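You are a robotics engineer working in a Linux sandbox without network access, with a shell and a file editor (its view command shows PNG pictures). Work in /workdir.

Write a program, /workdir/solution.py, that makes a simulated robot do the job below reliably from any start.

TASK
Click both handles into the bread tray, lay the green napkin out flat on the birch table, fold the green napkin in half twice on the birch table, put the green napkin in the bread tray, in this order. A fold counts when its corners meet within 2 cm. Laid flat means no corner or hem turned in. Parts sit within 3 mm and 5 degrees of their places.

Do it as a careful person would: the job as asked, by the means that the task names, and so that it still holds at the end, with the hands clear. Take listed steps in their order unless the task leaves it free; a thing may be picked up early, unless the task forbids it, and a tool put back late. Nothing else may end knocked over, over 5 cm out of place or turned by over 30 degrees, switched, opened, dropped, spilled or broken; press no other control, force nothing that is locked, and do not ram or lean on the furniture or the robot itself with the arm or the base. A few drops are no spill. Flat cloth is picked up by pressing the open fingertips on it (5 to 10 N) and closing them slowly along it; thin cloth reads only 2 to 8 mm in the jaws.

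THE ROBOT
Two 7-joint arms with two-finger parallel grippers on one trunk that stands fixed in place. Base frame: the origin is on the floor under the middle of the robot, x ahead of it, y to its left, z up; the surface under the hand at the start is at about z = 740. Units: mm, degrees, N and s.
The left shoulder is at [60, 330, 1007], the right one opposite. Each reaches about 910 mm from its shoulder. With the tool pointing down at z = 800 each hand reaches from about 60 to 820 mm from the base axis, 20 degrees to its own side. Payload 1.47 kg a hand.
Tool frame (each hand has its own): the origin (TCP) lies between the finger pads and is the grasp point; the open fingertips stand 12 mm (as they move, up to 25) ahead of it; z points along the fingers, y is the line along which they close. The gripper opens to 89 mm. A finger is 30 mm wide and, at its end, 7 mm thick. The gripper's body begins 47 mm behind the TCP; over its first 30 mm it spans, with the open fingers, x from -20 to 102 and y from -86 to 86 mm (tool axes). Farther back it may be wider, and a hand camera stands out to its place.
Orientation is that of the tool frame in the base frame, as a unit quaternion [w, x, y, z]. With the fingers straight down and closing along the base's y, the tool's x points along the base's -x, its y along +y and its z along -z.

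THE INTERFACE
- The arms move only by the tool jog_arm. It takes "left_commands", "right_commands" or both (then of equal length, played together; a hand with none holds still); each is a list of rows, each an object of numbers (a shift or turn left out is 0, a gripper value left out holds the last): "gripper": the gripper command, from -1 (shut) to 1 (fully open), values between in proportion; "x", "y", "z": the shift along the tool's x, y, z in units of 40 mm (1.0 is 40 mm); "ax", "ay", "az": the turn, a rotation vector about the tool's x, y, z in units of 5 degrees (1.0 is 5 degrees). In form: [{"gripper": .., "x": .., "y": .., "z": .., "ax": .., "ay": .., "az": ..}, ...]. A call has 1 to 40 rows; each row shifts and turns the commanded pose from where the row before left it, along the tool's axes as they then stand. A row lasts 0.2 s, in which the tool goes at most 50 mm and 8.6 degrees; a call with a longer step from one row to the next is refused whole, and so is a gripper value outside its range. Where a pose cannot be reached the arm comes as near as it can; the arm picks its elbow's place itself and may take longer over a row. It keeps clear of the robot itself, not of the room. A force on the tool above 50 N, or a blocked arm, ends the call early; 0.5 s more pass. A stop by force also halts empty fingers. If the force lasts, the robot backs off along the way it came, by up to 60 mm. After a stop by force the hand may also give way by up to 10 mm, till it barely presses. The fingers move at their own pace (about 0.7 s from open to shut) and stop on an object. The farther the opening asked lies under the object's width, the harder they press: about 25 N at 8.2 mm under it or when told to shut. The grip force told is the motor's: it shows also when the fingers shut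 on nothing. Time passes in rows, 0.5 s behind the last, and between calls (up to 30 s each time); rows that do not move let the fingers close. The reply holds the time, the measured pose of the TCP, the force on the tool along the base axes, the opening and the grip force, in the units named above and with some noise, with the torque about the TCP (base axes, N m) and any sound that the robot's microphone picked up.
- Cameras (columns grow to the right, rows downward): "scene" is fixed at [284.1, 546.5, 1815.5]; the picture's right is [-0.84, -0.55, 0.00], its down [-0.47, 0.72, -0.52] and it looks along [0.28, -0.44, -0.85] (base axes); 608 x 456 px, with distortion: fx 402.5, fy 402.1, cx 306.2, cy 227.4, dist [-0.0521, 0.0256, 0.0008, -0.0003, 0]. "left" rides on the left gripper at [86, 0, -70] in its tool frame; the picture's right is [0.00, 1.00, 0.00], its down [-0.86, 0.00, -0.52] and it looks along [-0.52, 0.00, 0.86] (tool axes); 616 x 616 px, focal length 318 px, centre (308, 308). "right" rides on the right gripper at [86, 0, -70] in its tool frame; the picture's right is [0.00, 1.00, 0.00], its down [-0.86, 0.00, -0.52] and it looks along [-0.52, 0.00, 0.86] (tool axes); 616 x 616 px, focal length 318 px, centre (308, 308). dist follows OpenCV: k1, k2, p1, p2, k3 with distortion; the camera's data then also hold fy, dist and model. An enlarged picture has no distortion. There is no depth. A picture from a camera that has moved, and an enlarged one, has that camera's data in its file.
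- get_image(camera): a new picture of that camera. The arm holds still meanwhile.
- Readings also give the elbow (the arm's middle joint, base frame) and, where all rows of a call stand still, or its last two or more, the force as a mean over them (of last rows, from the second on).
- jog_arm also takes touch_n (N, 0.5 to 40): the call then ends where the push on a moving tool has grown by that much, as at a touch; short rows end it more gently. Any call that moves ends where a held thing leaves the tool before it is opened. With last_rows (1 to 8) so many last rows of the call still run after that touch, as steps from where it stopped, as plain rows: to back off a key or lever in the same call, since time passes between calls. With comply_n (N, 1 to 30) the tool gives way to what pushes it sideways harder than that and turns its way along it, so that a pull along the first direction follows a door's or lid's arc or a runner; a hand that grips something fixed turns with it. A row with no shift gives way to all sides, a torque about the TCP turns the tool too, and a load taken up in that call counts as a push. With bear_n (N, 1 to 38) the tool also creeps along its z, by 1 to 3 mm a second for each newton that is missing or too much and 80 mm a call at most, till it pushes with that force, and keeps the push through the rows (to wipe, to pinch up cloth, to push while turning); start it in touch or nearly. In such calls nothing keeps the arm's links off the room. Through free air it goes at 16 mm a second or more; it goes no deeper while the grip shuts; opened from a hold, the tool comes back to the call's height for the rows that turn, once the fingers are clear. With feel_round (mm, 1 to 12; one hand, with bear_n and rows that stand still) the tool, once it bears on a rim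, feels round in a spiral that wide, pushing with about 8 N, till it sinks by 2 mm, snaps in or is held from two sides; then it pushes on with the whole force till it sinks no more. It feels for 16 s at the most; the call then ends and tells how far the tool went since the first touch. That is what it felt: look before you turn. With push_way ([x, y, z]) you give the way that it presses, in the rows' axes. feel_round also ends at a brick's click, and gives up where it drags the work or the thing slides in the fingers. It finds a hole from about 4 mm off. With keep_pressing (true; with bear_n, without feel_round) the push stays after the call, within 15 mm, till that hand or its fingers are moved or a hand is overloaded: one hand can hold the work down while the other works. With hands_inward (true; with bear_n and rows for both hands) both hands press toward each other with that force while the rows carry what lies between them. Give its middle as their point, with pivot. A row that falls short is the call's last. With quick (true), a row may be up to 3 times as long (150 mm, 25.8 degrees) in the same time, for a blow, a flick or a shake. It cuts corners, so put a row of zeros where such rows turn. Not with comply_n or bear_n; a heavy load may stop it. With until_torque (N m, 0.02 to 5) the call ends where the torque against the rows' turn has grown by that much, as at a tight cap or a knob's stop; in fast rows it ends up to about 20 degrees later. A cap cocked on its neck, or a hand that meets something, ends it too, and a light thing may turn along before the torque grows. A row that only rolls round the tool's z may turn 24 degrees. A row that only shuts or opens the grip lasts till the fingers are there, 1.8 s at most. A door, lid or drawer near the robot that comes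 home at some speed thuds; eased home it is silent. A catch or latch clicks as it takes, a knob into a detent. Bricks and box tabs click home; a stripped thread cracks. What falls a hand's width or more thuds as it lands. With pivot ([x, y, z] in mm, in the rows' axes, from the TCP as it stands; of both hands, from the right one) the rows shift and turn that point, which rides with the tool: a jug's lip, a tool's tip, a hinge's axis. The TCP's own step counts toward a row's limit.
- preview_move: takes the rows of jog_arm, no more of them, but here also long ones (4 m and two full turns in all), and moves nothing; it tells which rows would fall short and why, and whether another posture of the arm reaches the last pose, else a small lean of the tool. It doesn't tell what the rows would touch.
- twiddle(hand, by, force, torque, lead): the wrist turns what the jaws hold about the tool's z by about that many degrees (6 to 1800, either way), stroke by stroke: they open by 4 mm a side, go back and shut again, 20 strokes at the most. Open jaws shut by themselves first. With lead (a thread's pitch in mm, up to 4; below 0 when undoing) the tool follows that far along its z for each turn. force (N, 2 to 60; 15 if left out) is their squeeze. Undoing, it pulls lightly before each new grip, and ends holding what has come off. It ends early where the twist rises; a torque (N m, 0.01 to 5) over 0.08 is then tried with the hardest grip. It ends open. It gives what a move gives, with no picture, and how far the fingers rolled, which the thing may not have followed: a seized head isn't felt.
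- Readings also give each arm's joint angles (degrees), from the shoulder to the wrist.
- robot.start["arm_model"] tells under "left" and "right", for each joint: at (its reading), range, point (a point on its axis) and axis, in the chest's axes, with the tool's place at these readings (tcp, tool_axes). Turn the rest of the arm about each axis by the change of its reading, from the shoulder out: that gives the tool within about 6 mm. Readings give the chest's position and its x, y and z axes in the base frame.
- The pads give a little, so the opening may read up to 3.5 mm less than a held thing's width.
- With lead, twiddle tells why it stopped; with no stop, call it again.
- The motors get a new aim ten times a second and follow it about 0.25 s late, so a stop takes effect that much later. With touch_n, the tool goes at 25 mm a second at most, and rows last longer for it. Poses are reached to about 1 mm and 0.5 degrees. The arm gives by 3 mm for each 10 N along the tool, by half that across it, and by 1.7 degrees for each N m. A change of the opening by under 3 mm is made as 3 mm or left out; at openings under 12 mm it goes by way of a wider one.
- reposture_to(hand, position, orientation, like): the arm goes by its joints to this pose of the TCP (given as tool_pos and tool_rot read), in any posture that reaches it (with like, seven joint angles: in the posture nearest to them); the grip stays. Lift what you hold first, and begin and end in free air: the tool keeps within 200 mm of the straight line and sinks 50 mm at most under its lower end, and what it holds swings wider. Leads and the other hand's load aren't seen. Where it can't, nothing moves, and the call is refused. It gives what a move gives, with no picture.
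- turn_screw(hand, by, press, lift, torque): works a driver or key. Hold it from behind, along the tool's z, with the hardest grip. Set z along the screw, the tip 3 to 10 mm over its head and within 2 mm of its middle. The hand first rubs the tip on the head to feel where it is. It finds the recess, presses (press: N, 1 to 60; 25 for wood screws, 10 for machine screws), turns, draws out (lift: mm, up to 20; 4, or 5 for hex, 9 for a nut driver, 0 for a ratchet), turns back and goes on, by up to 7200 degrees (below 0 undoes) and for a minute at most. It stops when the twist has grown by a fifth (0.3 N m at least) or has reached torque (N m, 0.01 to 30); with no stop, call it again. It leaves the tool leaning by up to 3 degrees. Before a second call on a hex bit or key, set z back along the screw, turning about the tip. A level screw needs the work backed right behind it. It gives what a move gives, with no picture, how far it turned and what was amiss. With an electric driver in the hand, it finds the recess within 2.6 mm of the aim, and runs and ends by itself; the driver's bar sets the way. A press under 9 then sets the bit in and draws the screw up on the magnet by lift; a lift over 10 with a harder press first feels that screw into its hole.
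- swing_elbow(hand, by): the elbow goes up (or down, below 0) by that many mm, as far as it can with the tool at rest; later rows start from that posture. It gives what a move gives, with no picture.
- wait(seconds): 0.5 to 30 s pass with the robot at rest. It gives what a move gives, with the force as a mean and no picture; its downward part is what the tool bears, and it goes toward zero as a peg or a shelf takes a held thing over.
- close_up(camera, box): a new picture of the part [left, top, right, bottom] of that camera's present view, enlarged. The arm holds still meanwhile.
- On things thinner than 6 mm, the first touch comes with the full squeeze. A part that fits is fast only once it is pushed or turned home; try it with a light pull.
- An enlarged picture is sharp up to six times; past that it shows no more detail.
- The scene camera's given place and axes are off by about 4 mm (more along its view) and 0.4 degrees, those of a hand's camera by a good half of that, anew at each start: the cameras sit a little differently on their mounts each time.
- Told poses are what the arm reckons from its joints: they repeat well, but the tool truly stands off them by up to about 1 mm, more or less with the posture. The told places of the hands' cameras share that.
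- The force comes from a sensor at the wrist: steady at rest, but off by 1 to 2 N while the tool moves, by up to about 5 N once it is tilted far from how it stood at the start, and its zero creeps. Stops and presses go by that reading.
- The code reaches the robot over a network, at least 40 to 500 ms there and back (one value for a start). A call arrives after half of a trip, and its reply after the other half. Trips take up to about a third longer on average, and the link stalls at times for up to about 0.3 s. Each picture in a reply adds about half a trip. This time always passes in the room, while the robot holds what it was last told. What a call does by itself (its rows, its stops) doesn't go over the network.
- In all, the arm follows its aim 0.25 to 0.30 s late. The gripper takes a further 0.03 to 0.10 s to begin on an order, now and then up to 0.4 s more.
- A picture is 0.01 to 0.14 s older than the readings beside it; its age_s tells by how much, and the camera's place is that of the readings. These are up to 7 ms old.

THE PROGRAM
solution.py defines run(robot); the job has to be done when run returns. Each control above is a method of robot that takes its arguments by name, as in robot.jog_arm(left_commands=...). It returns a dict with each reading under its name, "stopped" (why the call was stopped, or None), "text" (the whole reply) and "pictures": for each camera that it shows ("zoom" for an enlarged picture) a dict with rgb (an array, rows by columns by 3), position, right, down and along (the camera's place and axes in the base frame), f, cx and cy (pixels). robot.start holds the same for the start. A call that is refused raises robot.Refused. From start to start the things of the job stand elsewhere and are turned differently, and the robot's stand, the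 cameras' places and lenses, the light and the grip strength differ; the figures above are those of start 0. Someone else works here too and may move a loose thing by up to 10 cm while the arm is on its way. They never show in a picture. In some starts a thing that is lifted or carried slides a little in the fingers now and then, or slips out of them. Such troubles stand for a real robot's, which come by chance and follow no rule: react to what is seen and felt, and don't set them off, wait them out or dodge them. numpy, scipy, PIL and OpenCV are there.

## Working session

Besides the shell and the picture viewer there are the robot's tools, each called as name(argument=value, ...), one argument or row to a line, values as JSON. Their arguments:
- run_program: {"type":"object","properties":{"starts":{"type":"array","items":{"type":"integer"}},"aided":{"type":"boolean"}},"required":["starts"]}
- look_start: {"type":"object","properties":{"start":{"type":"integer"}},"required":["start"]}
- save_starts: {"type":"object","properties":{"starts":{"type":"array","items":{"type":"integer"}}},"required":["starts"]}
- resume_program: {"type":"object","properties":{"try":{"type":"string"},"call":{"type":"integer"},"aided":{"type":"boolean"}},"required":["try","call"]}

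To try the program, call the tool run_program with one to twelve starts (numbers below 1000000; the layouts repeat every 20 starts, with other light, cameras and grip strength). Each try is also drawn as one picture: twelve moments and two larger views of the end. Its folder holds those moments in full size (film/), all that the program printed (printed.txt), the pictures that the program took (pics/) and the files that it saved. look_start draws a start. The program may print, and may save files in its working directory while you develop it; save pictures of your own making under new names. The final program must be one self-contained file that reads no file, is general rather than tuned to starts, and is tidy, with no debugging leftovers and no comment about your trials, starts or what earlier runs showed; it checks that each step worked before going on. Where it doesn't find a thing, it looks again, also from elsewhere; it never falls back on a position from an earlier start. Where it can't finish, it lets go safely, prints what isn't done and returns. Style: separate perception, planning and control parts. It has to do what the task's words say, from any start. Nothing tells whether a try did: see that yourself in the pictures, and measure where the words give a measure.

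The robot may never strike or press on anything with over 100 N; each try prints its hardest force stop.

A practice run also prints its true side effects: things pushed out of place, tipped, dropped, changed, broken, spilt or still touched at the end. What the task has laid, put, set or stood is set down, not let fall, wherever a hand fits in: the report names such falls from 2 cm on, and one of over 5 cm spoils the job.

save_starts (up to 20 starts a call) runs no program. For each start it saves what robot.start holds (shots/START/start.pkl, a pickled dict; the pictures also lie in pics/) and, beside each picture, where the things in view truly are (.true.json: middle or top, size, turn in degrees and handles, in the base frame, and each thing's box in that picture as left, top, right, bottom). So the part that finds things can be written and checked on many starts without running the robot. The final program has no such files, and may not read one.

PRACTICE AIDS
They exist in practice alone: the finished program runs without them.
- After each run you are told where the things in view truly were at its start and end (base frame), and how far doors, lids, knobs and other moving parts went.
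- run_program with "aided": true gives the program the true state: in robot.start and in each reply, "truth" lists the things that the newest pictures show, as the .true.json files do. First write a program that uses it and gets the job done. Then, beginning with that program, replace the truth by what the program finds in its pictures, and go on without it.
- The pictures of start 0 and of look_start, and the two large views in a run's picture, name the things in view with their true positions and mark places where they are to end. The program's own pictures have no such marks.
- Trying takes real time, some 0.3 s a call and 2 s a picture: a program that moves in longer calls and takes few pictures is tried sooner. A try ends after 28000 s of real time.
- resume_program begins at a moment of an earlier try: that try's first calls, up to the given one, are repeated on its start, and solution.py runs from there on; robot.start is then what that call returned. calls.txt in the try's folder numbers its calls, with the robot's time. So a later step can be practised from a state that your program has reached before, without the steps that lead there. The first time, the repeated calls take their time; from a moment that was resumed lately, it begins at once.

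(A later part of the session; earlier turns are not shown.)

View /workdir/tmp/m.png

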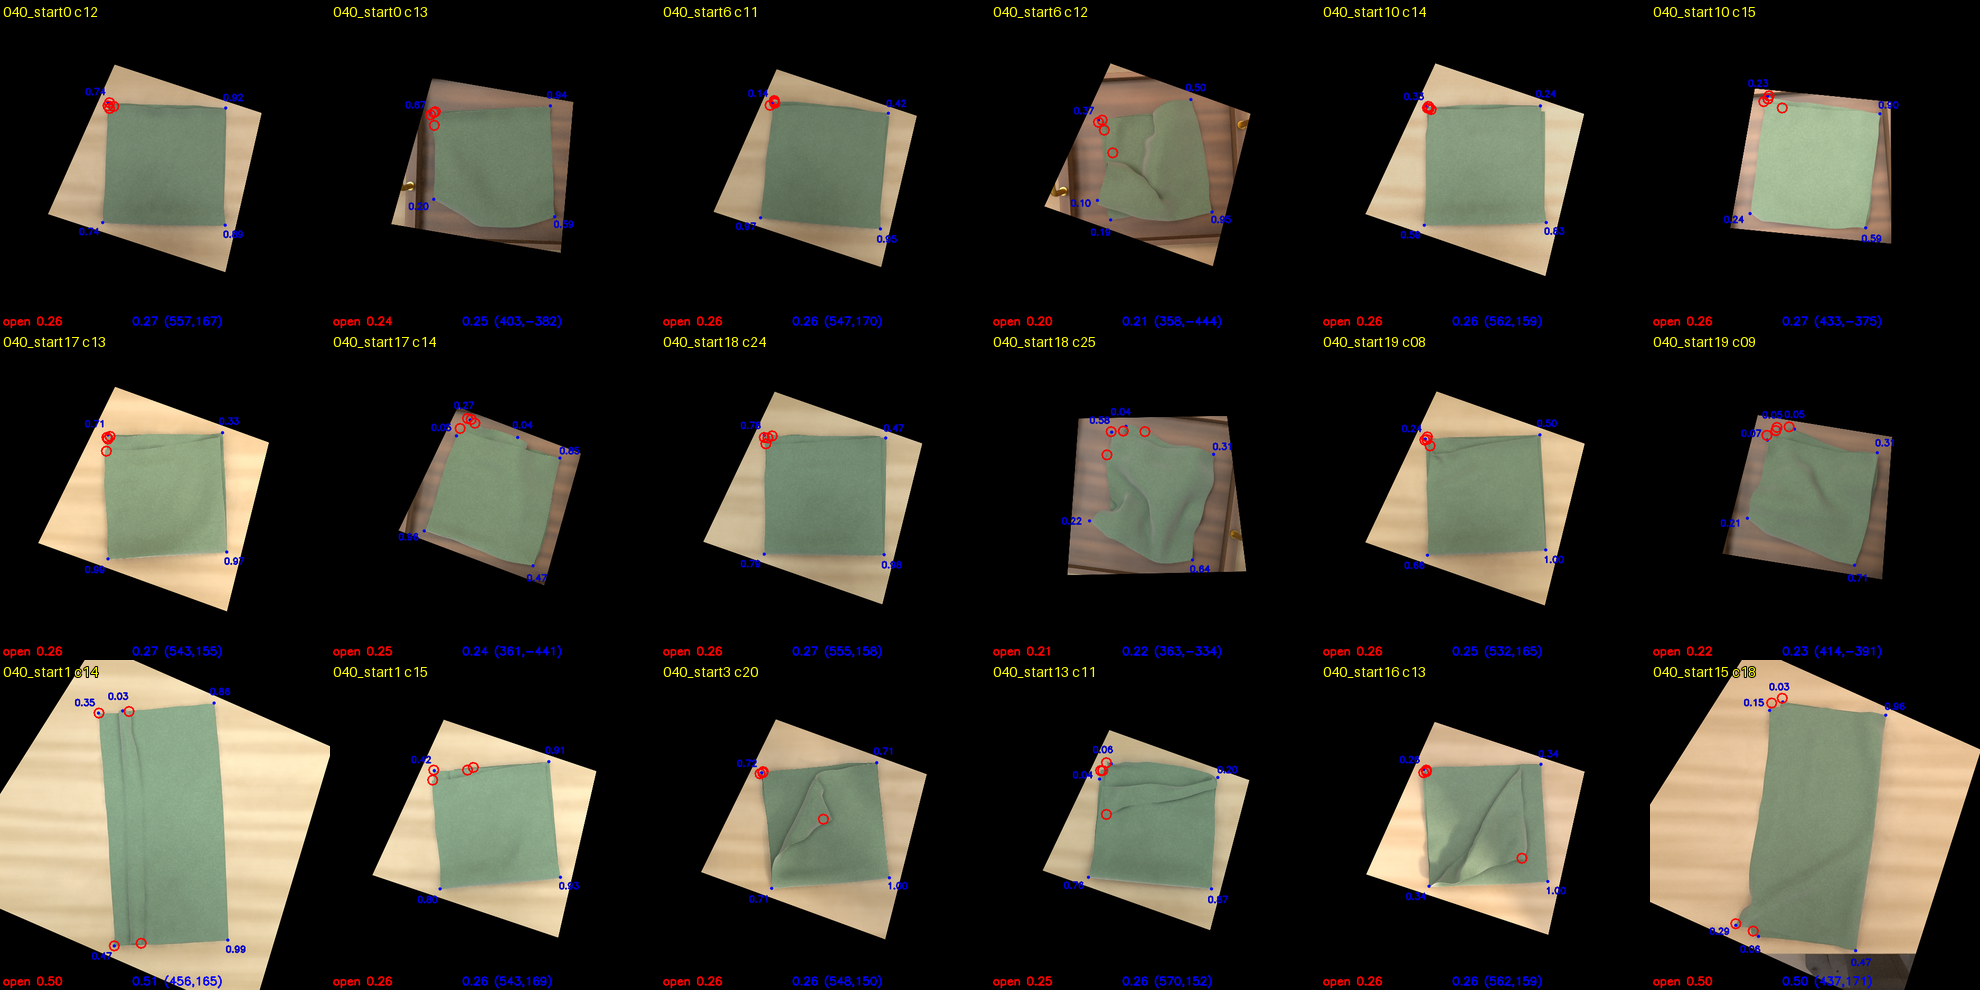

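```bash
cd /workdir && wc -l parts/*.py dev/*.py && cat parts/21_plan_cloth.py parts/31_ctl_cloth.py
```

```text
   105 parts/00_head.py
   146 parts/10_see.py
   231 parts/11_see_parts.py
    86 parts/12_see_cloth.py
    94 parts/20_plan.py
   196 parts/21_plan_cloth.py
   106 parts/30_ctl.py
    77 parts/31_ctl_cloth.py
     4 parts/39_job.py
   261 parts/40_handles.py
   310 parts/50_napkin.py
   179 dev/base.py
    15 dev/brief.py
   159 dev/common.py
    28 dev/e1.py
    34 dev/e10.py
    27 dev/e11.py
    17 dev/e12.py
    38 dev/e13.py
    27 dev/e14.py
    39 dev/e15.py
    48 dev/e16.py
    38 dev/e17.py
    19 dev/e18.py
    10 dev/e19.py
    36 dev/e2.py
    28 dev/e20.py
    28 dev/e21.py
    24 dev/e22.py
    15 dev/e23.py
    30 dev/e3.py
    32 dev/e4.py
   109 dev/e5.py
    30 dev/e6.py
    37 dev/e7.py
    22 dev/e8.py
    28 dev/e9.py
    13 dev/folds.py
    16 dev/grips.py
    52 dev/h1.py
     7 dev/h2.py
    26 dev/lib.py
    54 dev/mock.py
    24 dev/mock2.py
    14 dev/mont.py
    14 dev/n1.py
     7 dev/pics.py
    17 dev/sheet.py
    78 dev/shim.py
    67 dev/shim2.py
     9 dev/shim3.py
     1 dev/snaps.py
    10 dev/t1.py
     9 dev/t2.py
    10 dev/t3.py
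    16 dev/t4.py
    15 dev/t5.py
    28 dev/t6.py
    33 dev/t7.py
     8 dev/t8.py
    13 dev/t_col.py
     1 dev/x1.py
  3255 total
WORK = np.array([460., 80.])    # where the middle of the flat napkin belongs
FLAP = 30.                      # how much of an edge is turned up between the pads
CURL = 5.                       # how much shorter that part stays once it is laid down
LAYER = .78                     # thickness of the cloth under a fingertip
FINGER = 7.                     # thickness of a fingertip
INSET = 13.                     # from a side hem to the middle of the fingers
BULGE = .045                    # the strongest crease within a napkin that lies flat


def finger_reach(opening):
    """How far the fingertips stand ahead of the TCP."""
    return float(np.interp(opening, [5, 20, 40, 60, 75, 89], [24.1, 24.7, 23.6, 20.6, 16.6, 11.8]))


@dataclass
class Pinch:
    """One fingertip stays on the cloth at the anchor while the other slides up to it."""
    anchor: np.ndarray
    out: np.ndarray         # from the anchor toward the sliding finger
    width: float
    near_yaw: float
    step: float = 0.        # how much lower the sliding fingertip stands, beside a stack of layers
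    level: float = TABLE

    @property
    def yaw(self):
        return nearest_turn(heading(self.out) + 90, self.near_yaw, 180)

    def pose(self, opening, height=2.):
        tilt = math.degrees(self.step / (max(opening, 8.) + FINGER))
        p = pose(self.anchor, self.level + height, self.yaw, -tilt * self.out)
        axes = tool_axes(p)
        p[:3] += axes[:, 1] * np.sign(axes[:2, 1] @ self.out) * opening / 2 - axes[:, 2] * finger_reach(opening)
        return p

    def suits(self, hand, tray):
        """Whether the hand gets there, clear of the trunk and of the tray."""
        p = self.pose(self.width)
        return (wrist_distance(hand, p) < REACH + 14 and abs(p[3] - easy_yaw(hand, p)) < 160 and p[0] > 215
                and tray.local(p)[0] > TRAY_SIZE[0] / 2 + 55)


def edge_pinch(tip, hem, side, near_yaw, layers=1, margin=10.):
    """Turns up the cloth's edge beside a corner, from which a hem and a side lead away."""
    inward = left_of(hem) * np.sign(left_of(hem) @ side)
    flap = FLAP + 4 * (layers - 1)
    return Pinch(tip + INSET * hem + flap * inward, -inward, flap + margin, near_yaw, layers * LAYER)


def tip_pinch(tip, inward, near_yaw, layers=1):
    """Gathers a corner along its middle line."""
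    return Pinch(tip + 36 * inward, -inward, 44., near_yaw, layers * LAYER)


def middle_pinch(cloth, tray):
    """A hand, and its pinch amid the cloth, as far from the tray's walls as can be."""
    places = (cloth.outline[::8, None] + np.linspace(.1, 1, 10)[:, None] * (cloth.middle - cloth.outline[::8, None]))
    place = max(places.reshape(-1, 2), key=lambda xy: min(abs(tray.depth(xy)), 90) + min(cloth.depth(xy), 30) * 2)
    hand = "left" if place[1] > 0 else "right"
    level = TRAY_FLOOR if tray.depth(place) > 0 else TABLE
    return hand, Pinch(place + [22, 0], np.array([-1., 0.]), 44., 180., 0., level)


def flap_stroke(foot, way, yaw):
    """Irons an upright flap flat, from behind the place where it stands."""
    return Pinch(foot - 18 * way, way, 50., yaw, -1.)


def corner_stroke(hand, quad, k):
    """Irons a corner outward, from behind whatever lies turned over on it."""
    inward = unit(sum(quad.hems(k)))
    depth = max(55., 2 * quad.gaps[k] + 30)
    return Pinch(quad.corners[k] + depth * inward, -inward, min(85., depth + 3), easy_yaw(hand, quad.corners[k]))


def abreast(middle, z, spacing, yaws):
    """Poses of both hands side by side, each leaning as its reach asks."""
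    return {hand: leaned_to_reach(hand, pose(np.add(middle, [0, side * spacing / 2]), z, yaws[hand]))
            for hand, side in zip(HANDS, (1, -1))}


def by_hand(legs):
    return {hand: [leg[hand] for leg in legs] for hand in HANDS}


@dataclass
class Pair:
    """Two corners at the ends of one hem, one for each hand."""
    pinches: dict
    turn: float             # brings the hem abreast of the robot
    body: float             # 1 if the cloth then lies beyond the hem, else -1
    score: float


def pair_on(first, second, score):
    """The pair on the hem that runs anticlockwise between two corners."""
    hem = second.tip - first.tip
    body = 1. if hem @ direction(65) < 0 else -1.
    ends = [(first.tip, first.ahead, first.back), (second.tip, second.back, second.ahead)]
    ends = dict(zip(HANDS, ends if body > 0 else ends[::-1]))
    turn = nearest_turn(90 - heading(-body * hem), 0)
    pinches = {hand: edge_pinch(*ends[hand], yaw - turn) for hand, yaw in zip(HANDS, (90, 270))}
    return Pair(pinches, turn, body, score - abs(turn) / 900)


def pairs_of(cloth, tray):
    """Neighbouring corners within reach, those first that look most like bare ones."""
    pairs = []
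    for first in cloth.corners:
        for second in cloth.corners:
            hem, run = second.tip - first.tip, (second.index - first.index) % len(cloth.outline)
            if (250 < np.linalg.norm(hem) < NAPKIN + 15 and run < NAPKIN + 35
                    and max(angle_between(first.ahead, hem), angle_between(second.back, -hem)) < 35):
                pairs.append(pair_on(first, second, min(first.clean, second.clean)
                                     + .3 * max(first.clean, second.clean) + np.linalg.norm(hem) / 2000))
    pairs = [pair for pair in pairs if all(pinch.suits(hand, tray) for hand, pinch in pair.pinches.items())]
    return sorted(pairs, key=lambda pair: -pair.score)


def corner_pinch(hand, corner, toward=None):
    """A pinch along the hem that leads toward a place, else along the straighter one."""
    hems = [(corner.ahead, corner.back), (corner.back, corner.ahead)]
    if toward is None and corner.run_back > corner.run_ahead:
        hems.reverse()
    if toward is not None and (corner.back - corner.ahead) @ (toward - corner.tip) > 0:
        hems.reverse()
    if corner.clean < .2:
        return tip_pinch(corner.tip, corner.inward, easy_yaw(hand, corner.tip))
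    return edge_pinch(corner.tip, *hems[0], easy_yaw(hand, corner.tip))


@dataclass
class Fold:
    """For each hand, the number of the corner that it takes and of the one that it lays it on."""
    starts: dict
    ends: dict
    layers: int
    left_share: float       # the left hand's share of a difference in the two hems' lengths
    size: tuple             # depth and width of the result

    def hems(self, quad):
        """For each hand, the directions from its corner to the other hand's and to its goal."""
        return {hand: tuple(unit(quad.corners[k] - quad.corners[self.starts[hand]])
                            for k in (self.starts[other], self.ends[hand])) for hand, other in (HANDS, HANDS[::-1])}


FOLDS = [Fold({"right": 0, "left": 1}, {"right": 3, "left": 2}, 1, .5, (NAPKIN + 2, NAPKIN / 2 + 2)),
         Fold({"right": 0, "left": 3}, {"right": 1, "left": 2}, 2, 0., (NAPKIN / 2 + 2, NAPKIN / 2 + 2))]


def fold_goals(fold, starts, targets, way, flap):
    """The hands' poses that bring the carried edge onto the one between the targets."""
    hem = unit(targets["right"] - targets["left"])
    way = left_of(hem) * np.sign(left_of(hem) @ way)
    spacing = distance(starts["left"][:2], starts["right"][:2]) - 1
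    spare = distance(targets["left"], targets["right"]) - 2 * INSET - spacing
    left = targets["left"] + (INSET + fold.left_share * spare) * hem - (flap - CURL) * way
    return {hand: pose(left + along * hem, TABLE + FINGERTIP + 7, nearest_turn(heading(hem), starts[hand][3], 180))
            for hand, along in zip(HANDS, (0, spacing))}, hem, way


def fold_pose(start, end, share):
    """The hand's pose at a share of its way over a fold: up at 45 degrees, and down again."""
    rise = min(share, 1 - share) * distance(start[:2], end[:2]) + 8 * math.sin(math.pi * share)
    between = start + share * (end - start)
    return pose(between, end[2] + rise, between[3])


def lifting_poses(pinch):
    """Draws the folded napkin up by its closed corner, so that it hangs straight."""
    return [pose(pinch.anchor + shift, z, pinch.yaw) for shift, z in
            (((-10, -10), 830), ((-50, -60), 930), ((-60, -120), 1040))]


def laying_poses(tray, near_yaw):
    """Lowers the hanging napkin's tip over the tray's far left corner and draws it in along the diagonal."""
    way = direction(heading(tray.along) - 50)
    stops = ((195, -24, 1040), (195, -24, 995), (120, -22, 985), (60, -16, 945), (-20, -6, 870), (-90, 0, 783))
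    yaw = nearest_turn(heading(way) + 90, near_yaw, 180)
    return [pose(tray.middle + ahead * way + aside * left_of(way), z, yaw) for ahead, aside, z in stops]


def is_in_place(quad, slack):
    """Whether the whole napkin lies spread where both hands can fold it."""
    skew = nearest_turn(heading(quad.corners[1] - quad.corners[0]), 0)
    return quad.is_rectangle((NAPKIN + 2, NAPKIN + 2), slack) and abs(skew) < 8 and distance(quad.middle, WORK) < 25


def is_well_folded(quad, size):
    return quad.is_rectangle(size, 12.) and quad.gaps.max() < 16 and quad.bulge < BULGE


def lies_in_tray(quad, tray):
    return quad.is_rectangle(FOLDS[1].size, 18.) and quad.bulge < 1.5 * BULGE and tray.depth(quad.corners).min() > -5


PRESS = 15.             # N on the fingertips in a pinch


class ClothHands:
    """Pinches cloth up from a surface and lets it go again."""

    def __init__(self, arms):
        self.arms = arms

    def holds(self, hands=HANDS):
        return all(.8 < self.arms.gap(hand) < 14 for hand in hands)

    def hover(self, pinches, height):
        routes = {}
        for hand, pinch in pinches.items():
            goal = pinch.pose(pinch.width, height)
            over = pose(goal, max(goal[2], min(self.arms.pose(hand)[2], 900)), goal[3], goal[4:])
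            routes[hand] = [leaned_to_reach(hand, over), leaned_to_reach(hand, goal)]
        self.arms.move(routes, opening={hand: pinch.width for hand, pinch in pinches.items()}, rest=1)

    def _slide(self, pinches, openings, **options):
        """Work the jaws through these openings while the anchored fingertips stay in place."""
        rows = {hand: rows_along([pinch.pose(opening) for opening in openings[hand]], openings[hand][1:])
                for hand, pinch in pinches.items()}
        self.arms.jog({hand: [{}] * (6 if options else 0) + r + [{}] for hand, r in rows.items()}, **options)

    def pinch(self, pinches):
        """Press the open fingertips down and close them; tells whether each hand has cloth."""
        arms = self.arms
        goals = {hand: pinch.pose(pinch.width, 5) for hand, pinch in pinches.items()}
        if any(distance(arms.place(hand), p[:3]) > 90 for hand, p in goals.items()):
            self.hover(pinches, 50)
        arms.move({hand: [p + [0, 0, 20, 0, 0, 0], p] for hand, p in goals.items()}, step=16, rest=1)
        if any(distance(arms.place(hand)[:2], p[:2]) > 6 for hand, p in goals.items()):
            return False
        self._slide(pinches, {hand: np.linspace(pinch.width, 9, 7) for hand, pinch in pinches.items()}, bear_n=PRESS)
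        arms.move({hand: arms.shifted(hand, z=.27 * arms.force(hand)[2]) for hand in pinches}, rest=2)
        arms.grip(pinches, [0])
        self.tighten(pinches)
        return self.holds(pinches)

    def tighten(self, hands):
        """Shut anew the jaws that have stuck on a crosswise bit of cloth, or have gone slack."""
        arms = self.arms
        for _ in range(2):
            slack = [hand for hand in hands if arms.gap(hand) > 4.8 or arms.squeeze(hand) < 15]
            if slack:
                arms.jog({hand: [{"gripper": grip_value(arms.gap(hand) + 5)}, {"gripper": -1.}] for hand in slack})

    def let_go(self, hands=HANDS, opening=36):
        self.arms.grip(hands, [opening / 3, opening])
        self.rise(hands)

    def rise(self, hands=HANDS, by=90):
        self.arms.move({hand: leaned_to_reach(hand, self.arms.shifted(hand, z=by)) for hand in hands})

    def iron(self, strokes):
        """Press the shut fingertips down, and slide one of them outward."""
        arms = self.arms
        if any(distance(arms.place(hand), stroke.pose(3)[:3]) > 130 for hand, stroke in strokes.items()):
            self.hover(strokes, 60)
        arms.move({hand: [stroke.pose(3, height) for height in (40, 24, 7)] for hand, stroke in strokes.items()},
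                  step=14, opening=3)
        arms.jog({hand: [{}] * 7 for hand in strokes}, bear_n=5)
        self._slide(strokes, dict.fromkeys(strokes, [3., 9.]))
        self._slide(strokes, {hand: np.linspace(9, stroke.width, 10) for hand, stroke in strokes.items()}, bear_n=6)
        self.rise(strokes)

    def lay_flaps(self, way):
        """Let go of upright flaps on the table, and stroke them flat in this direction."""
        arms = self.arms
        feet = {hand: Pinch(arms.place(hand)[:2], way, 30., arms.pose(hand)[3]) for hand in HANDS}
        self._slide(feet, dict.fromkeys(HANDS, [3., 12., 21., 30.]))
        arms.move({hand: foot.pose(30, 43) for hand, foot in feet.items()}, step=20)
        self.iron({hand: flap_stroke(foot.anchor, way, foot.yaw) for hand, foot in feet.items()})
```

```bash
cd /workdir && cat parts/50_napkin.py parts/39_job.py
```

```text
ATTEMPTS = 4
NAPKIN_VIEWS = [(520., 270.), (460., 60.), (650., 380.), (380., 400.), (680., 60.), (480., -150.), (450., -400.)]


class NapkinJob:
    """Spreads the napkin out, folds it and lays it in the tray."""

    def __init__(self, arms, tray):
        self.arms, self.tray = arms, tray
        self.hands = ClothHands(arms)
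        self.last_seen = np.array(NAPKIN_VIEWS[0])

    def view(self, hand, xy, away, others=None, level=TABLE):
        """The cloth as one hand's camera sees it from over a place, or None."""
        self.arms.move({hand: viewing_pose(hand, xy, away), **(others or {})}, opening={hand: FULL_OPENING})
        mask = cloth_mask(self.arms.picture(hand))
        if mask is None:
            return None
        picture = self.arms.close_up(hand, np.argwhere(mask)[:, ::-1])
        mask = cloth_mask(picture)
        return None if mask is None else Cloth(picture, mask, level + 1)

    def survey(self, away=540.):
        """The whole napkin, wherever it lies."""
        for xy in [self.last_seen, *NAPKIN_VIEWS]:
            for _ in range(3):
                hand, other = HANDS if xy[1] > -170 else HANDS[::-1]
                cloth = self.view(hand, xy, away, {other: PARK[other]})
                if cloth is None or cloth.area < 4000:
                    break
                if distance(cloth.middle, xy) < 60:
                    self.last_seen = cloth.middle
                    return cloth
                xy = cloth.middle
        raise Trouble("the napkin is nowhere to be seen")

    def flatten(self):
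        """Work the napkin till it lies flat and square in its place; gives its outline."""
        ironed, area, body = False, 0., 0.
        for count in range(20):
            cloth = self.survey()
            quad, pairs = Quad(cloth), pairs_of(cloth, self.tray)
            flawed = quad.flawed_corners()
            if is_in_place(quad, 7. if count < 12 else 11.) and not (flawed and ironed):
                if not flawed:
                    return quad
                self.iron_corners(quad, flawed)
                ironed = True
                continue
            if cloth.area < area + .015 * NAPKIN ** 2:      # the last hem was of no help
                pairs = [pair for pair in pairs if pair.body != body or abs(pair.turn) > 45]
            if pairs and cloth.area > .55 * NAPKIN ** 2:
                area, body = cloth.area, -pairs[0].body if ironed and flawed else pairs[0].body
                self.relay(pairs[0], body)
            else:
                area = 0.
                self.shake_out(cloth)
            ironed = False
        raise Trouble("the napkin does not come to lie flat")

    def iron_corners(self, quad, flawed):
        for row in ({"right": 0, "left": 3}, {"right": 1, "left": 2}):
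            strokes = {hand: corner_stroke(hand, quad, k) for hand, k in row.items() if k in flawed}
            if strokes:
                self.hands.iron(strokes)

    def relay(self, pair, body):
        """Lift the napkin by two neighbouring corners and lay it down anew."""
        if not self.hands.pinch(pair.pinches):
            self.hands.let_go()
            return
        self.hang(pair.turn, NAPKIN - 2 * INSET)
        self.lay(body)
        self.hands.lay_flaps(np.array([-body, 0.]))

    def spacing(self):
        return distance(self.arms.place("left")[:2], self.arms.place("right")[:2])

    def hang(self, turn, widest):
        """Hold the napkin up between the hands, and pull it taut."""
        arms = self.arms
        yaws = {hand: nearest_turn(90, np.clip(arms.pose(hand)[3] + turn, 1, 359), 180) for hand in HANDS}
        clear = {hand: leaned_to_reach(hand, arms.shifted(hand, z=70)) for hand in HANDS}
        spacing = np.clip(self.spacing(), 180, widest) - 6
        arms.move(by_hand([clear, abreast(WORK, 1145, spacing, yaws)]), step=40, rest=1)
        if arms.move(abreast(WORK, 1145, widest, yaws), step=5, touch_n=2.):
            arms.move(abreast(WORK, 1145, self.spacing() - 6, yaws))

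    def lay(self, body, drop=NAPKIN - FLAP):
        """Lay the hanging napkin down, beyond the hands (body 1) or before them (-1)."""
        arms, spacing = self.arms, self.spacing()
        yaws = {hand: nearest_turn(90, arms.pose(hand)[3], 180) for hand in HANDS}
        start, end, top = WORK[0] + body * 230, WORK[0] - body * (NAPKIN / 2 - FLAP), TABLE + FINGERTIP + drop + 24

        def at(*stops):
            return by_hand([abreast([x, WORK[1]], z, spacing, yaws) for x, z in stops])

        arms.move(at((start, top)), step=30, rest=3)
        arms.move(at((start - body * 35, top - 45), (end + body * 70, 800), (end, 771)), step=30)
        self.last_seen = WORK

    def shake_out(self, cloth):
        """Get two neighbouring corners of the crumpled napkin into the hands, and spread it by them."""
        hands = self.hands
        corners = sorted(cloth.corners, key=lambda corner: -corner.clean - distance(corner.tip, cloth.middle) / 500)
        pinch = self.first_within_reach("left", [corner_pinch("left", corner) for corner in corners])
        if pinch is None or self.tray.depth(cloth.middle) > -40:
            self.fetch_back(cloth)
        elif not hands.pinch({"left": pinch}):
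            hands.let_go(["left"])
        elif not self.trail() or not self.take_tip():
            self.set_down("left", np.array([430., 330.]))
        else:
            self.hang(0., 480.)
            self.lay(1., min(NAPKIN, NAPKIN ** 2 / (self.spacing() + 40)) - 10)
            hands.let_go(["left"])
            if hands.holds(["right"]) and self.take_neighbour():
                self.hang(0., NAPKIN)
                self.lay(-1.)
            hands.let_go()

    def first_within_reach(self, hand, pinches):
        return next((pinch for pinch in pinches if pinch.suits(hand, self.tray)), None)

    def fetch_back(self, cloth):
        """Bring the napkin to the middle of the work place, from the tray or from afar."""
        hand, pinch = middle_pinch(cloth, self.tray)
        if not self.hands.pinch({hand: pinch}):
            self.hands.let_go([hand])
            return
        self.hands.rise([hand], 350)
        self.arms.move({hand: leaned_to_reach(hand, pose(WORK, 1110, pinch.yaw))}, step=36)
        self.set_down(hand, WORK + [0, 80])

    def set_down(self, hand, xy):
        yaw = self.arms.pose(hand)[3]
        self.arms.move({hand: [leaned_to_reach(hand, pose(xy, z, yaw)) for z in (920, 780)]})
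        self.hands.let_go([hand])
        self.last_seen = xy

    def trail(self):
        """Let the napkin hang from the left hand, and draw its lowest corner out along the table."""
        arms = self.arms
        yaw = np.clip(arms.pose("left")[3], 90, 270)
        stops = ((60, 1250), (-125, 1250), (270, 1020), (370, 900), (400, 880))
        legs = [arms.shifted("left", z=80), *(pose([430, y], z, yaw) for y, z in stops)]
        legs = [leaned_to_reach("left", p) for p in legs]
        arms.move({"left": legs[:3]}, rest=3)
        arms.move({"left": legs[3:]}, step=30)
        return self.hands.holds(["left"])

    def take_corner(self, hand, look, rate):
        """Pinch the corner that rates best, by its looks and its way from the other hand."""
        other = HANDS[hand == "left"]
        held = self.arms.place(other)[:2]
        for _ in range(3):
            cloth = self.view(hand, *look) if self.hands.holds([other]) else None
            rated = sorted((cloth.corners if cloth else []), key=lambda corner: -corner.clean - rate(corner.tip - held))
            pinch = self.first_within_reach(hand, [corner_pinch(hand, corner, held) for corner in rated
                                                   if rate(corner.tip - held) > -math.inf])
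            if pinch is None:
                break
            if self.hands.pinch({hand: pinch}):
                return True
            self.hands.let_go([hand])
        self.arms.move({hand: PARK[hand]})
        return False

    def take_tip(self):
        """The right hand takes the corner that trails farthest behind the left one."""
        return self.take_corner("right", ([430, 110], 480),
                                lambda way: np.linalg.norm(way) / 60 if way[1] < -160 else -math.inf)

    def take_neighbour(self):
        """The left hand takes a corner that is one hem away from the right hand."""
        return self.take_corner("left", (WORK + [20, 40], 520),
                                lambda way: way[0] / 150 if 240 < np.linalg.norm(way) < NAPKIN + 10 else -math.inf)

    def fold(self, quad, fold):
        """Make a fold; gives the new outline, or None if the napkin has to be spread out anew."""
        size = quad.sides[:2]
        for _ in range(4):
            carried = self.carry_edge(quad, fold)
            quad = Quad(self.survey(580. - 100 * fold.layers if carried else 540.))
            if carried:
                return quad if is_well_folded(quad, fold.size) else None
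            if not quad.is_rectangle(size, 10.) or quad.bulge > BULGE:
                break
        return None

    def take_edge(self, quad, fold):
        """Pinch up one edge of the flat or folded napkin at its two corners; gives the pinches, or None."""
        hems = fold.hems(quad)

        def pinches_at(tips, margin):
            return {hand: edge_pinch(tip, *hems[hand], nearest_turn(heading(hems[hand][0]), easy_yaw(hand, tip)),
                                     fold.layers, margin) for hand, tip in tips.items()}

        tips = {hand: quad.corners[fold.starts[hand]] for hand in HANDS}
        self.hands.hover(pinches_at(tips, 10.), 45)
        tips = {hand: corner_near(self.arms.picture(hand), tips[hand], *hems[hand]) for hand in HANDS}
        if any(tip is None for tip in tips.values()):
            self.hands.rise()
            return None
        pinches = pinches_at(tips, 7.)
        if self.hands.pinch(pinches):
            return pinches
        self.hands.lay_flaps(-hems["left"][1])
        return None

    def carry_edge(self, quad, fold):
        """Carry one edge over to the opposite one; tells whether it got there."""
        arms = self.arms
        pinches = self.take_edge(quad, fold)
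        if pinches is None:
            return False
        starts = {hand: arms.pose(hand) for hand in HANDS}
        targets = {hand: quad.corners[fold.ends[hand]] for hand in HANDS}
        flap = pinches["left"].width - 7.
        goals, hem, way = fold_goals(fold, starts, targets, -pinches["left"].out, flap)

        def carry_to(*shares):
            arms.move({hand: [fold_pose(starts[hand], goals[hand], share) for share in shares] for hand in HANDS},
                      step=28, rest=1)

        carry_to(.1, .2)
        if not self.hands.holds() or any(cloth_left(arms.picture(hand), pinch.anchor, pinch.out, direction(pinch.yaw))
                                         for hand, pinch in pinches.items()):
            carry_to(.1, 0.)
            self.hands.lay_flaps(-way)
            return False
        carry_to(.47, .53, .86)
        for hand, side in zip(HANDS, (1, -1)):
            seen = corner_near(arms.picture(hand), targets[hand], side * hem, -way)
            targets[hand] = targets[hand] if seen is None else seen
        goals, hem, way = fold_goals(fold, starts, targets, way, flap)
        arms.move(goals, step=12, rest=1)
        self.hands.lay_flaps(way)
        self.last_seen = (quad.middle + (targets["left"] + targets["right"]) / 2) / 2
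        return True

    def put_away(self, quad):
        """Hang the folded napkin up by its closed corner and lay it in the tray; tells whether it lies well."""
        arms, hand = self.arms, "right"
        arms.move({"left": PARK["left"]})
        for _ in range(3):
            inward = unit(sum(quad.hems(0)))
            self.hands.hover({hand: tip_pinch(quad.corners[0], inward, 135.)}, 50)
            tip = corner_near(arms.picture(hand), quad.corners[0], *quad.hems(0))
            pinch = None if tip is None else tip_pinch(tip, inward, 135., 4)
            if pinch and self.hands.pinch({hand: pinch}):
                break
            self.hands.let_go([hand])
            quad = Quad(self.survey(380.))
            arms.move({"left": PARK["left"]})
            if not is_well_folded(quad, FOLDS[1].size):
                return False
        else:
            return False
        arms.move({hand: lifting_poses(pinch)}, step=25, rest=2)
        if not self.hands.holds([hand]):
            return False
        over, *laying = laying_poses(self.tray, pinch.yaw)
        arms.move({hand: over}, step=32, rest=3)
        arms.move({hand: laying}, step=20, rest=1)
        self.hands.let_go([hand], 30)
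        self.last_seen = self.tray.middle
        cloth = self.view(hand, self.tray.middle, 380., level=TRAY_FLOOR + 2)
        return cloth is not None and lies_in_tray(Quad(cloth), self.tray)


def do_job(arms, open_steps):
    """Work through the steps, striking each off the list while it holds."""
    handles = HandleJob(arms)
    handles.run()
    napkin, napkin_steps = NapkinJob(arms, handles.tray), open_steps[1:]
    for _ in range(ATTEMPTS):
        open_steps[:] = napkin_steps
        quad = napkin.flatten()
        open_steps.pop(0)
        for fold in FOLDS:
            quad = quad and napkin.fold(quad, fold)
        if quad:
            open_steps.pop(0)
            napkin.tray = handles.tray_now()
            if napkin.put_away(quad):
                open_steps.pop(0)
                return
    raise Trouble("the napkin does not stay folded corner on corner")


def stand_clear(arms):
    """Set down whatever is still held, and take the hands away."""
    holding = [hand for hand in HANDS if .8 < arms.gap(hand) < 14]
    if holding:
        arms.move({hand: pose(arms.pose(hand), TABLE + 32, arms.pose(hand)[3]) for hand in holding}, step=5, touch_n=3)
        arms.grip(holding, [30])
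    arms.move({hand: [pose(arms.pose(hand), max(arms.pose(hand)[2], 900), arms.pose(hand)[3], arms.pose(hand)[4:]),
                      PARK[hand]] for hand in HANDS})


def run(robot):
    arms = Arms(robot)
    open_steps = ["click both handles into the tray", "lay the napkin out flat", "fold the napkin in half twice",
                  "put the napkin in the tray"]
    try:
        do_job(arms, open_steps)
    except (Trouble, robot.Refused) as trouble:
        print(f"Not done: {', '.join(open_steps)} ({trouble}).")
    stand_clear(arms)
# ----------------------------------------------------------------- the job

PARK = {"right": pose([380, -330], 1020, 190), "left": pose([380, 380], 1020, 170)}
```

```bash
cd /workdir && cat parts/00_head.py parts/12_see_cloth.py parts/30_ctl.py
```

```text
"""Fit two handles to a bread tray, then flatten, fold and put away a napkin.

The file has five parts: geometry, perception (pictures to measurements),
planning (measurements to poses), control (poses to motion) and the job.
Lengths are in mm, angles in degrees, all in the robot's base frame.
"""
import math
import re
from dataclasses import dataclass

import cv2
import numpy as np
from scipy import ndimage
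from scipy.optimize import least_squares
from scipy.spatial.transform import Rotation

HANDS = ("left", "right")
SHOULDER = {"left": np.array([60., 330., 1007.]), "right": np.array([60., -330., 1007.])}
CAMERA_IN_TOOL = np.array([86., 0., -70.])
FULL_OPENING = 88.9
FINGERTIP = 24.5        # how far the nearly shut fingertips stand ahead of the TCP
TABLE = 740.

NAPKIN = 350.           # side of the napkin
TRAY_SIZE = (272., 256.)
TRAY_FLOOR, RIM = 748., 772.
SOCKET_OFFSET = 128.5   # from the tray's middle to the holes of an end wall
PEG_SPACING = 80.
COLLAR, PEG_TIP = 41., 59.      # below the axis of a handle's bar
BLOCK_TOP = 766.


class Trouble(Exception):
    """A step that cannot be finished."""


# ---------------------------------------------------------------- geometry
# A pose is [x, y, z, yaw, lean_x, lean_y]. The yaw is not wrapped, so that it
# tells where the wrist is in its range; at 180 the hand camera is on the far
# side. The lean is the fingers' tilt from straight down, as a vector.

def unit(v):
    v = np.asarray(v, float)
    return v / max(np.linalg.norm(v), 1e-9)


def heading(v):
    return math.degrees(math.atan2(v[1], v[0]))


def direction(degrees):
    return np.array([math.cos(math.radians(degrees)), math.sin(math.radians(degrees))])


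def left_of(v):
    return np.array([-v[1], v[0]])


def nearest_turn(angle, target, period=360.):
    return angle + period * round((target - angle) / period)


def angle_between(a, b):
    return math.degrees(math.acos(np.clip(unit(a) @ unit(b), -1., 1.)))


def distance(a, b):
    return float(np.linalg.norm(np.asarray(a, float) - b))


def pose(xy, z, yaw, lean=(0., 0.)):
    return np.array([xy[0], xy[1], z, yaw, lean[0], lean[1]], float)


def lean_matrix(lean):
    return Rotation.from_rotvec([lean[1], -lean[0], 0.], degrees=True).as_matrix()


def tool_axes(p):
    turn = Rotation.from_euler("z", p[3], degrees=True).as_matrix()
    return lean_matrix(p[4:6]) @ turn @ np.diag([-1., 1., -1.])


def pose_of(place, axes, near_yaw):
    """The pose with these tool axes, its yaw as near as can be to a given one."""
    lean = unit(axes[:2, 2]) * angle_between(axes[:, 2], [0, 0, -1])
    yaw = heading(-(lean_matrix(lean).T @ axes)[:, 0])
    return pose(place, place[2], nearest_turn(yaw, near_yaw), lean)


def fit_line(points):
    """Middle, direction (first point to last) and largest miss of a line fit."""
    middle = points.mean(0)
    along = np.linalg.svd(points - middle, full_matrices=False)[2][0]
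    if along @ (points[-1] - points[0]) < 0:
        along = -along
    return middle, along, float(np.abs((points - middle) @ left_of(along)).max())


def crossing(p, u, q, v):
    """Where the line through p along u meets the line through q along v."""
    across = u @ left_of(v)
    return p + u * ((q - p) @ left_of(v)) / across if abs(across) > 1e-3 else (p + q) / 2


class Quad:
    """The four straight sides that fit the cloth's outline best.

    Its corners run anticlockwise: near right, far right, far left, near left."""

    def __init__(self, cloth):
        box = cv2.boxPoints(cv2.minAreaRect(cloth.outline.astype(np.float32))).astype(float)
        box = np.array(sorted(box, key=lambda corner: heading(corner - box.mean(0))))
        if heading(box[0] - box.mean(0)) > -90:
            box = np.roll(box, 1, 0)
        lines, self.waves = [], []
        for a, b in zip(box, np.roll(box, -1, 0)):
            along = unit(b - a)
            local = (cloth.outline - a) @ np.c_[along, left_of(along)] / distance(a, b)
            beside = (abs(local[:, 0] - .5) < .36) & ((cloth.outline - box.mean(0)) @ left_of(along) < 0)
            points = cloth.outline[beside] if beside.sum() > 10 else np.array([a, b])
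            fit = cv2.fitLine(points.astype(np.float32), cv2.DIST_HUBER, 0, .01, .01).ravel().astype(float)
            lines.append((fit[2:], fit[:2]))
            self.waves.append(float(np.abs((points - fit[2:]) @ left_of(fit[:2])).max()))
        self.corners = np.array([crossing(*lines[k - 1], *lines[k]) for k in range(4)])
        self.sides = np.linalg.norm(np.roll(self.corners, -1, 0) - self.corners, axis=1)
        self.gaps = np.array([-cloth.depth(corner) for corner in self.corners])
        self.middle = self.corners.mean(0)
        self.creases = np.array([cloth.crease_near(self.corners[k], *self.hems(k), 55. + 2 * np.clip(gap, 0, 60))
                                 for k, gap in enumerate(self.gaps)])
        u, v = (share[..., None] for share in np.meshgrid(*[np.linspace(.14, .86, 130)] * 2))
        a, b, c, d = self.corners
        inside = (1 - v) * (a + u * (b - a)) + v * (d + u * (c - d))
        self.bulge = float(np.percentile(cloth.picture.sample(cloth.creases, inside, cloth.level), 99))

    def hems(self, k):
        """Directions from a corner to the next one and to the one before."""
        return unit(self.corners[(k + 1) % 4] - self.corners[k]), unit(self.corners[k - 1] - self.corners[k])

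    def flawed_corners(self):
        return [k for k in range(4) if self.gaps[k] > 5 or self.creases[k] > .03]

    def is_rectangle(self, size, slack):
        """Whether the outline is that of a rectangle of this depth and width."""
        return np.abs(self.sides - np.tile(size, 2)).max() < slack and max(self.waves) < slack + 4


def edge_offset(picture, mask, tip, along, inward, stretch, reach=22.):
    """How far inward of its expected line the cloth's edge runs beside a corner, or None."""
    across = np.arange(-reach, reach + 6, .5)
    xy = tip + np.arange(*stretch, 2.)[:, None, None] * along + across[:, None] * inward
    inside = picture.sample(mask, xy, TABLE + 2) > .5
    usable = inside.any(1) & ~inside[:, 0]
    return float(np.median(across[inside.argmax(1)][usable])) if usable.mean() > .6 else None


def corner_near(picture, tip, along, inward):
    """The square corner of the cloth near an expected one, or None; along and inward are its hems."""
    mask = cloth_mask(picture)
    for _ in range(2):
        if mask is None:
            return None
        offsets = [edge_offset(picture, mask, tip, along, inward, (8, 38)),
                   edge_offset(picture, mask, tip, inward, along, (14, 44))]
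        if None in offsets:
            return None
        tip = tip + offsets[0] * inward + offsets[1] * along
    return tip


def cloth_left(picture, place, out, along):
    """Whether cloth still lies on the table where an edge was taken up."""
    mask = cloth_mask(picture)
    a, b = np.meshgrid(np.arange(-8., 56., 2.), np.arange(-5., 29., 2.))
    xy = place + a[..., None] * along + b[..., None] * out
    return mask is not None and picture.sample(mask, xy, TABLE + 2).mean() > .1


def finger_offset(picture, tcp, axes):
    """How far to the tool's side the picture shows the fingers, against where they are."""
    offsets = np.arange(-70., 70.1, .25)
    shifts = []
    for ahead in (4., 7., 10.):
        uv = picture.pixels(tcp + np.c_[np.full_like(offsets, 15.), offsets, np.full_like(offsets, ahead)] @ axes.T)
        light = np.log(ndimage.map_coordinates(picture.brightness, uv[:, ::-1].T, order=1))
        steps = np.gradient(ndimage.gaussian_filter1d(light, 1.))
        mirrored = np.correlate(steps, -steps[::-1], "same")
        shifts.append(offsets[np.argmax(mirrored * (abs(offsets) < 12))] / 2)
    return float(np.median(shifts))


# ----------------------------------------------------------------- control

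def grip_value(opening):
    return float(np.clip(2 * opening / FULL_OPENING - 1, -1, 1))


def rows_along(path, openings=()):
    """The rows that lead from the first pose through the others, the first of them with these openings."""
    rows = []
    for last, p in zip(path[:-1], path[1:]):
        axes = tool_axes(last)
        shift = axes.T @ (p[:3] - last[:3]) / 40
        turn = Rotation.from_matrix(axes.T @ tool_axes(p)).as_rotvec(degrees=True) / 5
        rows.append(dict(zip(("x", "y", "z", "ax", "ay", "az"), map(float, np.r_[shift, turn]))))
    for row, opening in zip(rows, openings):
        if opening is not None:
            row["gripper"] = grip_value(opening)
    return rows


class Arms:
    """Moves the hands to poses in the base frame and takes their pictures."""

    def __init__(self, robot):
        self.robot = robot
        self.reading = robot.start
        self.clicks = 0
        self.camera_offsets = {hand: [] for hand in HANDS}

    def call(self, name, **arguments):
        reply = getattr(self.robot, name)(**arguments)
        if "time" in reply:
            self.reading = reply
        self.clicks += len(re.findall(r"heard:.*(?:snap|click)", reply["text"]))
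        return reply

    def axes(self, hand):
        w, x, y, z = self.reading[hand + "_tool_rot"]
        return Rotation.from_quat([x, y, z, w]).as_matrix()

    def pose(self, hand):
        wrist = self.reading[hand + "_joint angles"][6] * (1 if hand == "left" else -1)
        return pose_of(self.place(hand), self.axes(hand), easy_yaw(hand, self.place(hand)) + wrist)

    def place(self, hand):
        return np.array(self.reading[hand + "_tool_pos"], float)

    def gap(self, hand):
        return self.reading[hand + "_finger_gap"]

    def squeeze(self, hand):
        return self.reading[hand + "_gripper_force"]

    def force(self, hand):
        return np.array(self.reading.get(hand + "_mean force", self.reading[hand + "_ft_force"]))

    def jog(self, rows, **options):
        """Play the hands' rows; returns why they were stopped, or None."""
        for first in range(0, max(map(len, rows.values())), 40):
            commands = {hand + "_commands": r[first:first + 40] for hand, r in rows.items()}
            stopped = self.call("jog_arm", **commands, **options)["stopped"]
            if stopped:
                return stopped
        return None

    def move(self, goals, step=48., turn=8., opening=None, rest=0, **options):
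        """Take each hand through its list of poses, in step, and stay there for some rows."""
        paths = paths_in_step({hand: [self.pose(hand), *np.atleast_2d(g)] for hand, g in goals.items()}, step, turn)
        openings = opening if isinstance(opening, dict) else dict.fromkeys(goals, opening)
        for _ in range(3):
            stopped = self.jog({hand: rows_along(path + path[-1:] * rest, [openings.get(hand)])
                                for hand, path in paths.items()}, **options)
            if not stopped or "left the tool" not in stopped or min(map(self.gap, goals)) < .8:
                break
            paths = remaining(paths, {hand: self.pose(hand) for hand in goals}, step, turn)
        return stopped

    def shifted(self, hand, x=0., y=0., z=0.):
        return self.pose(hand) + [x, y, z, 0, 0, 0]

    def grip(self, hands, openings, **options):
        rows = [{"gripper": grip_value(opening)} for opening in openings]
        return self.jog(dict.fromkeys(hands, rows), **options)

    def wait(self, seconds):
        self.call("wait", seconds=seconds)

    def _trued(self, hand, picture):
        """The picture with its camera's place set right by where the fingers show."""
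        picture.position -= np.median(self.camera_offsets[hand]) * self.axes(hand)[:, 1]
        return picture

    def picture(self, hand):
        picture = Picture(self.call("get_image", camera=hand)["pictures"][hand])
        self.camera_offsets[hand].append(finger_offset(picture, self.place(hand), self.axes(hand)))
        return self._trued(hand, picture)

    def close_up(self, hand, pixels, margin=12):
        """An enlarged picture of the square around these pixels."""
        low, high = np.min(pixels, 0), np.max(pixels, 0)
        size = int(np.clip((high - low).max() + 2 * margin, 100, 616))
        left, top = np.clip((low + high - size) / 2, 0, 616 - size).astype(int).tolist()
        reply = self.call("close_up", camera=hand, box=[left, top, left + size, top + size])
        return self._trued(hand, Picture(reply["pictures"]["zoom"]))
```

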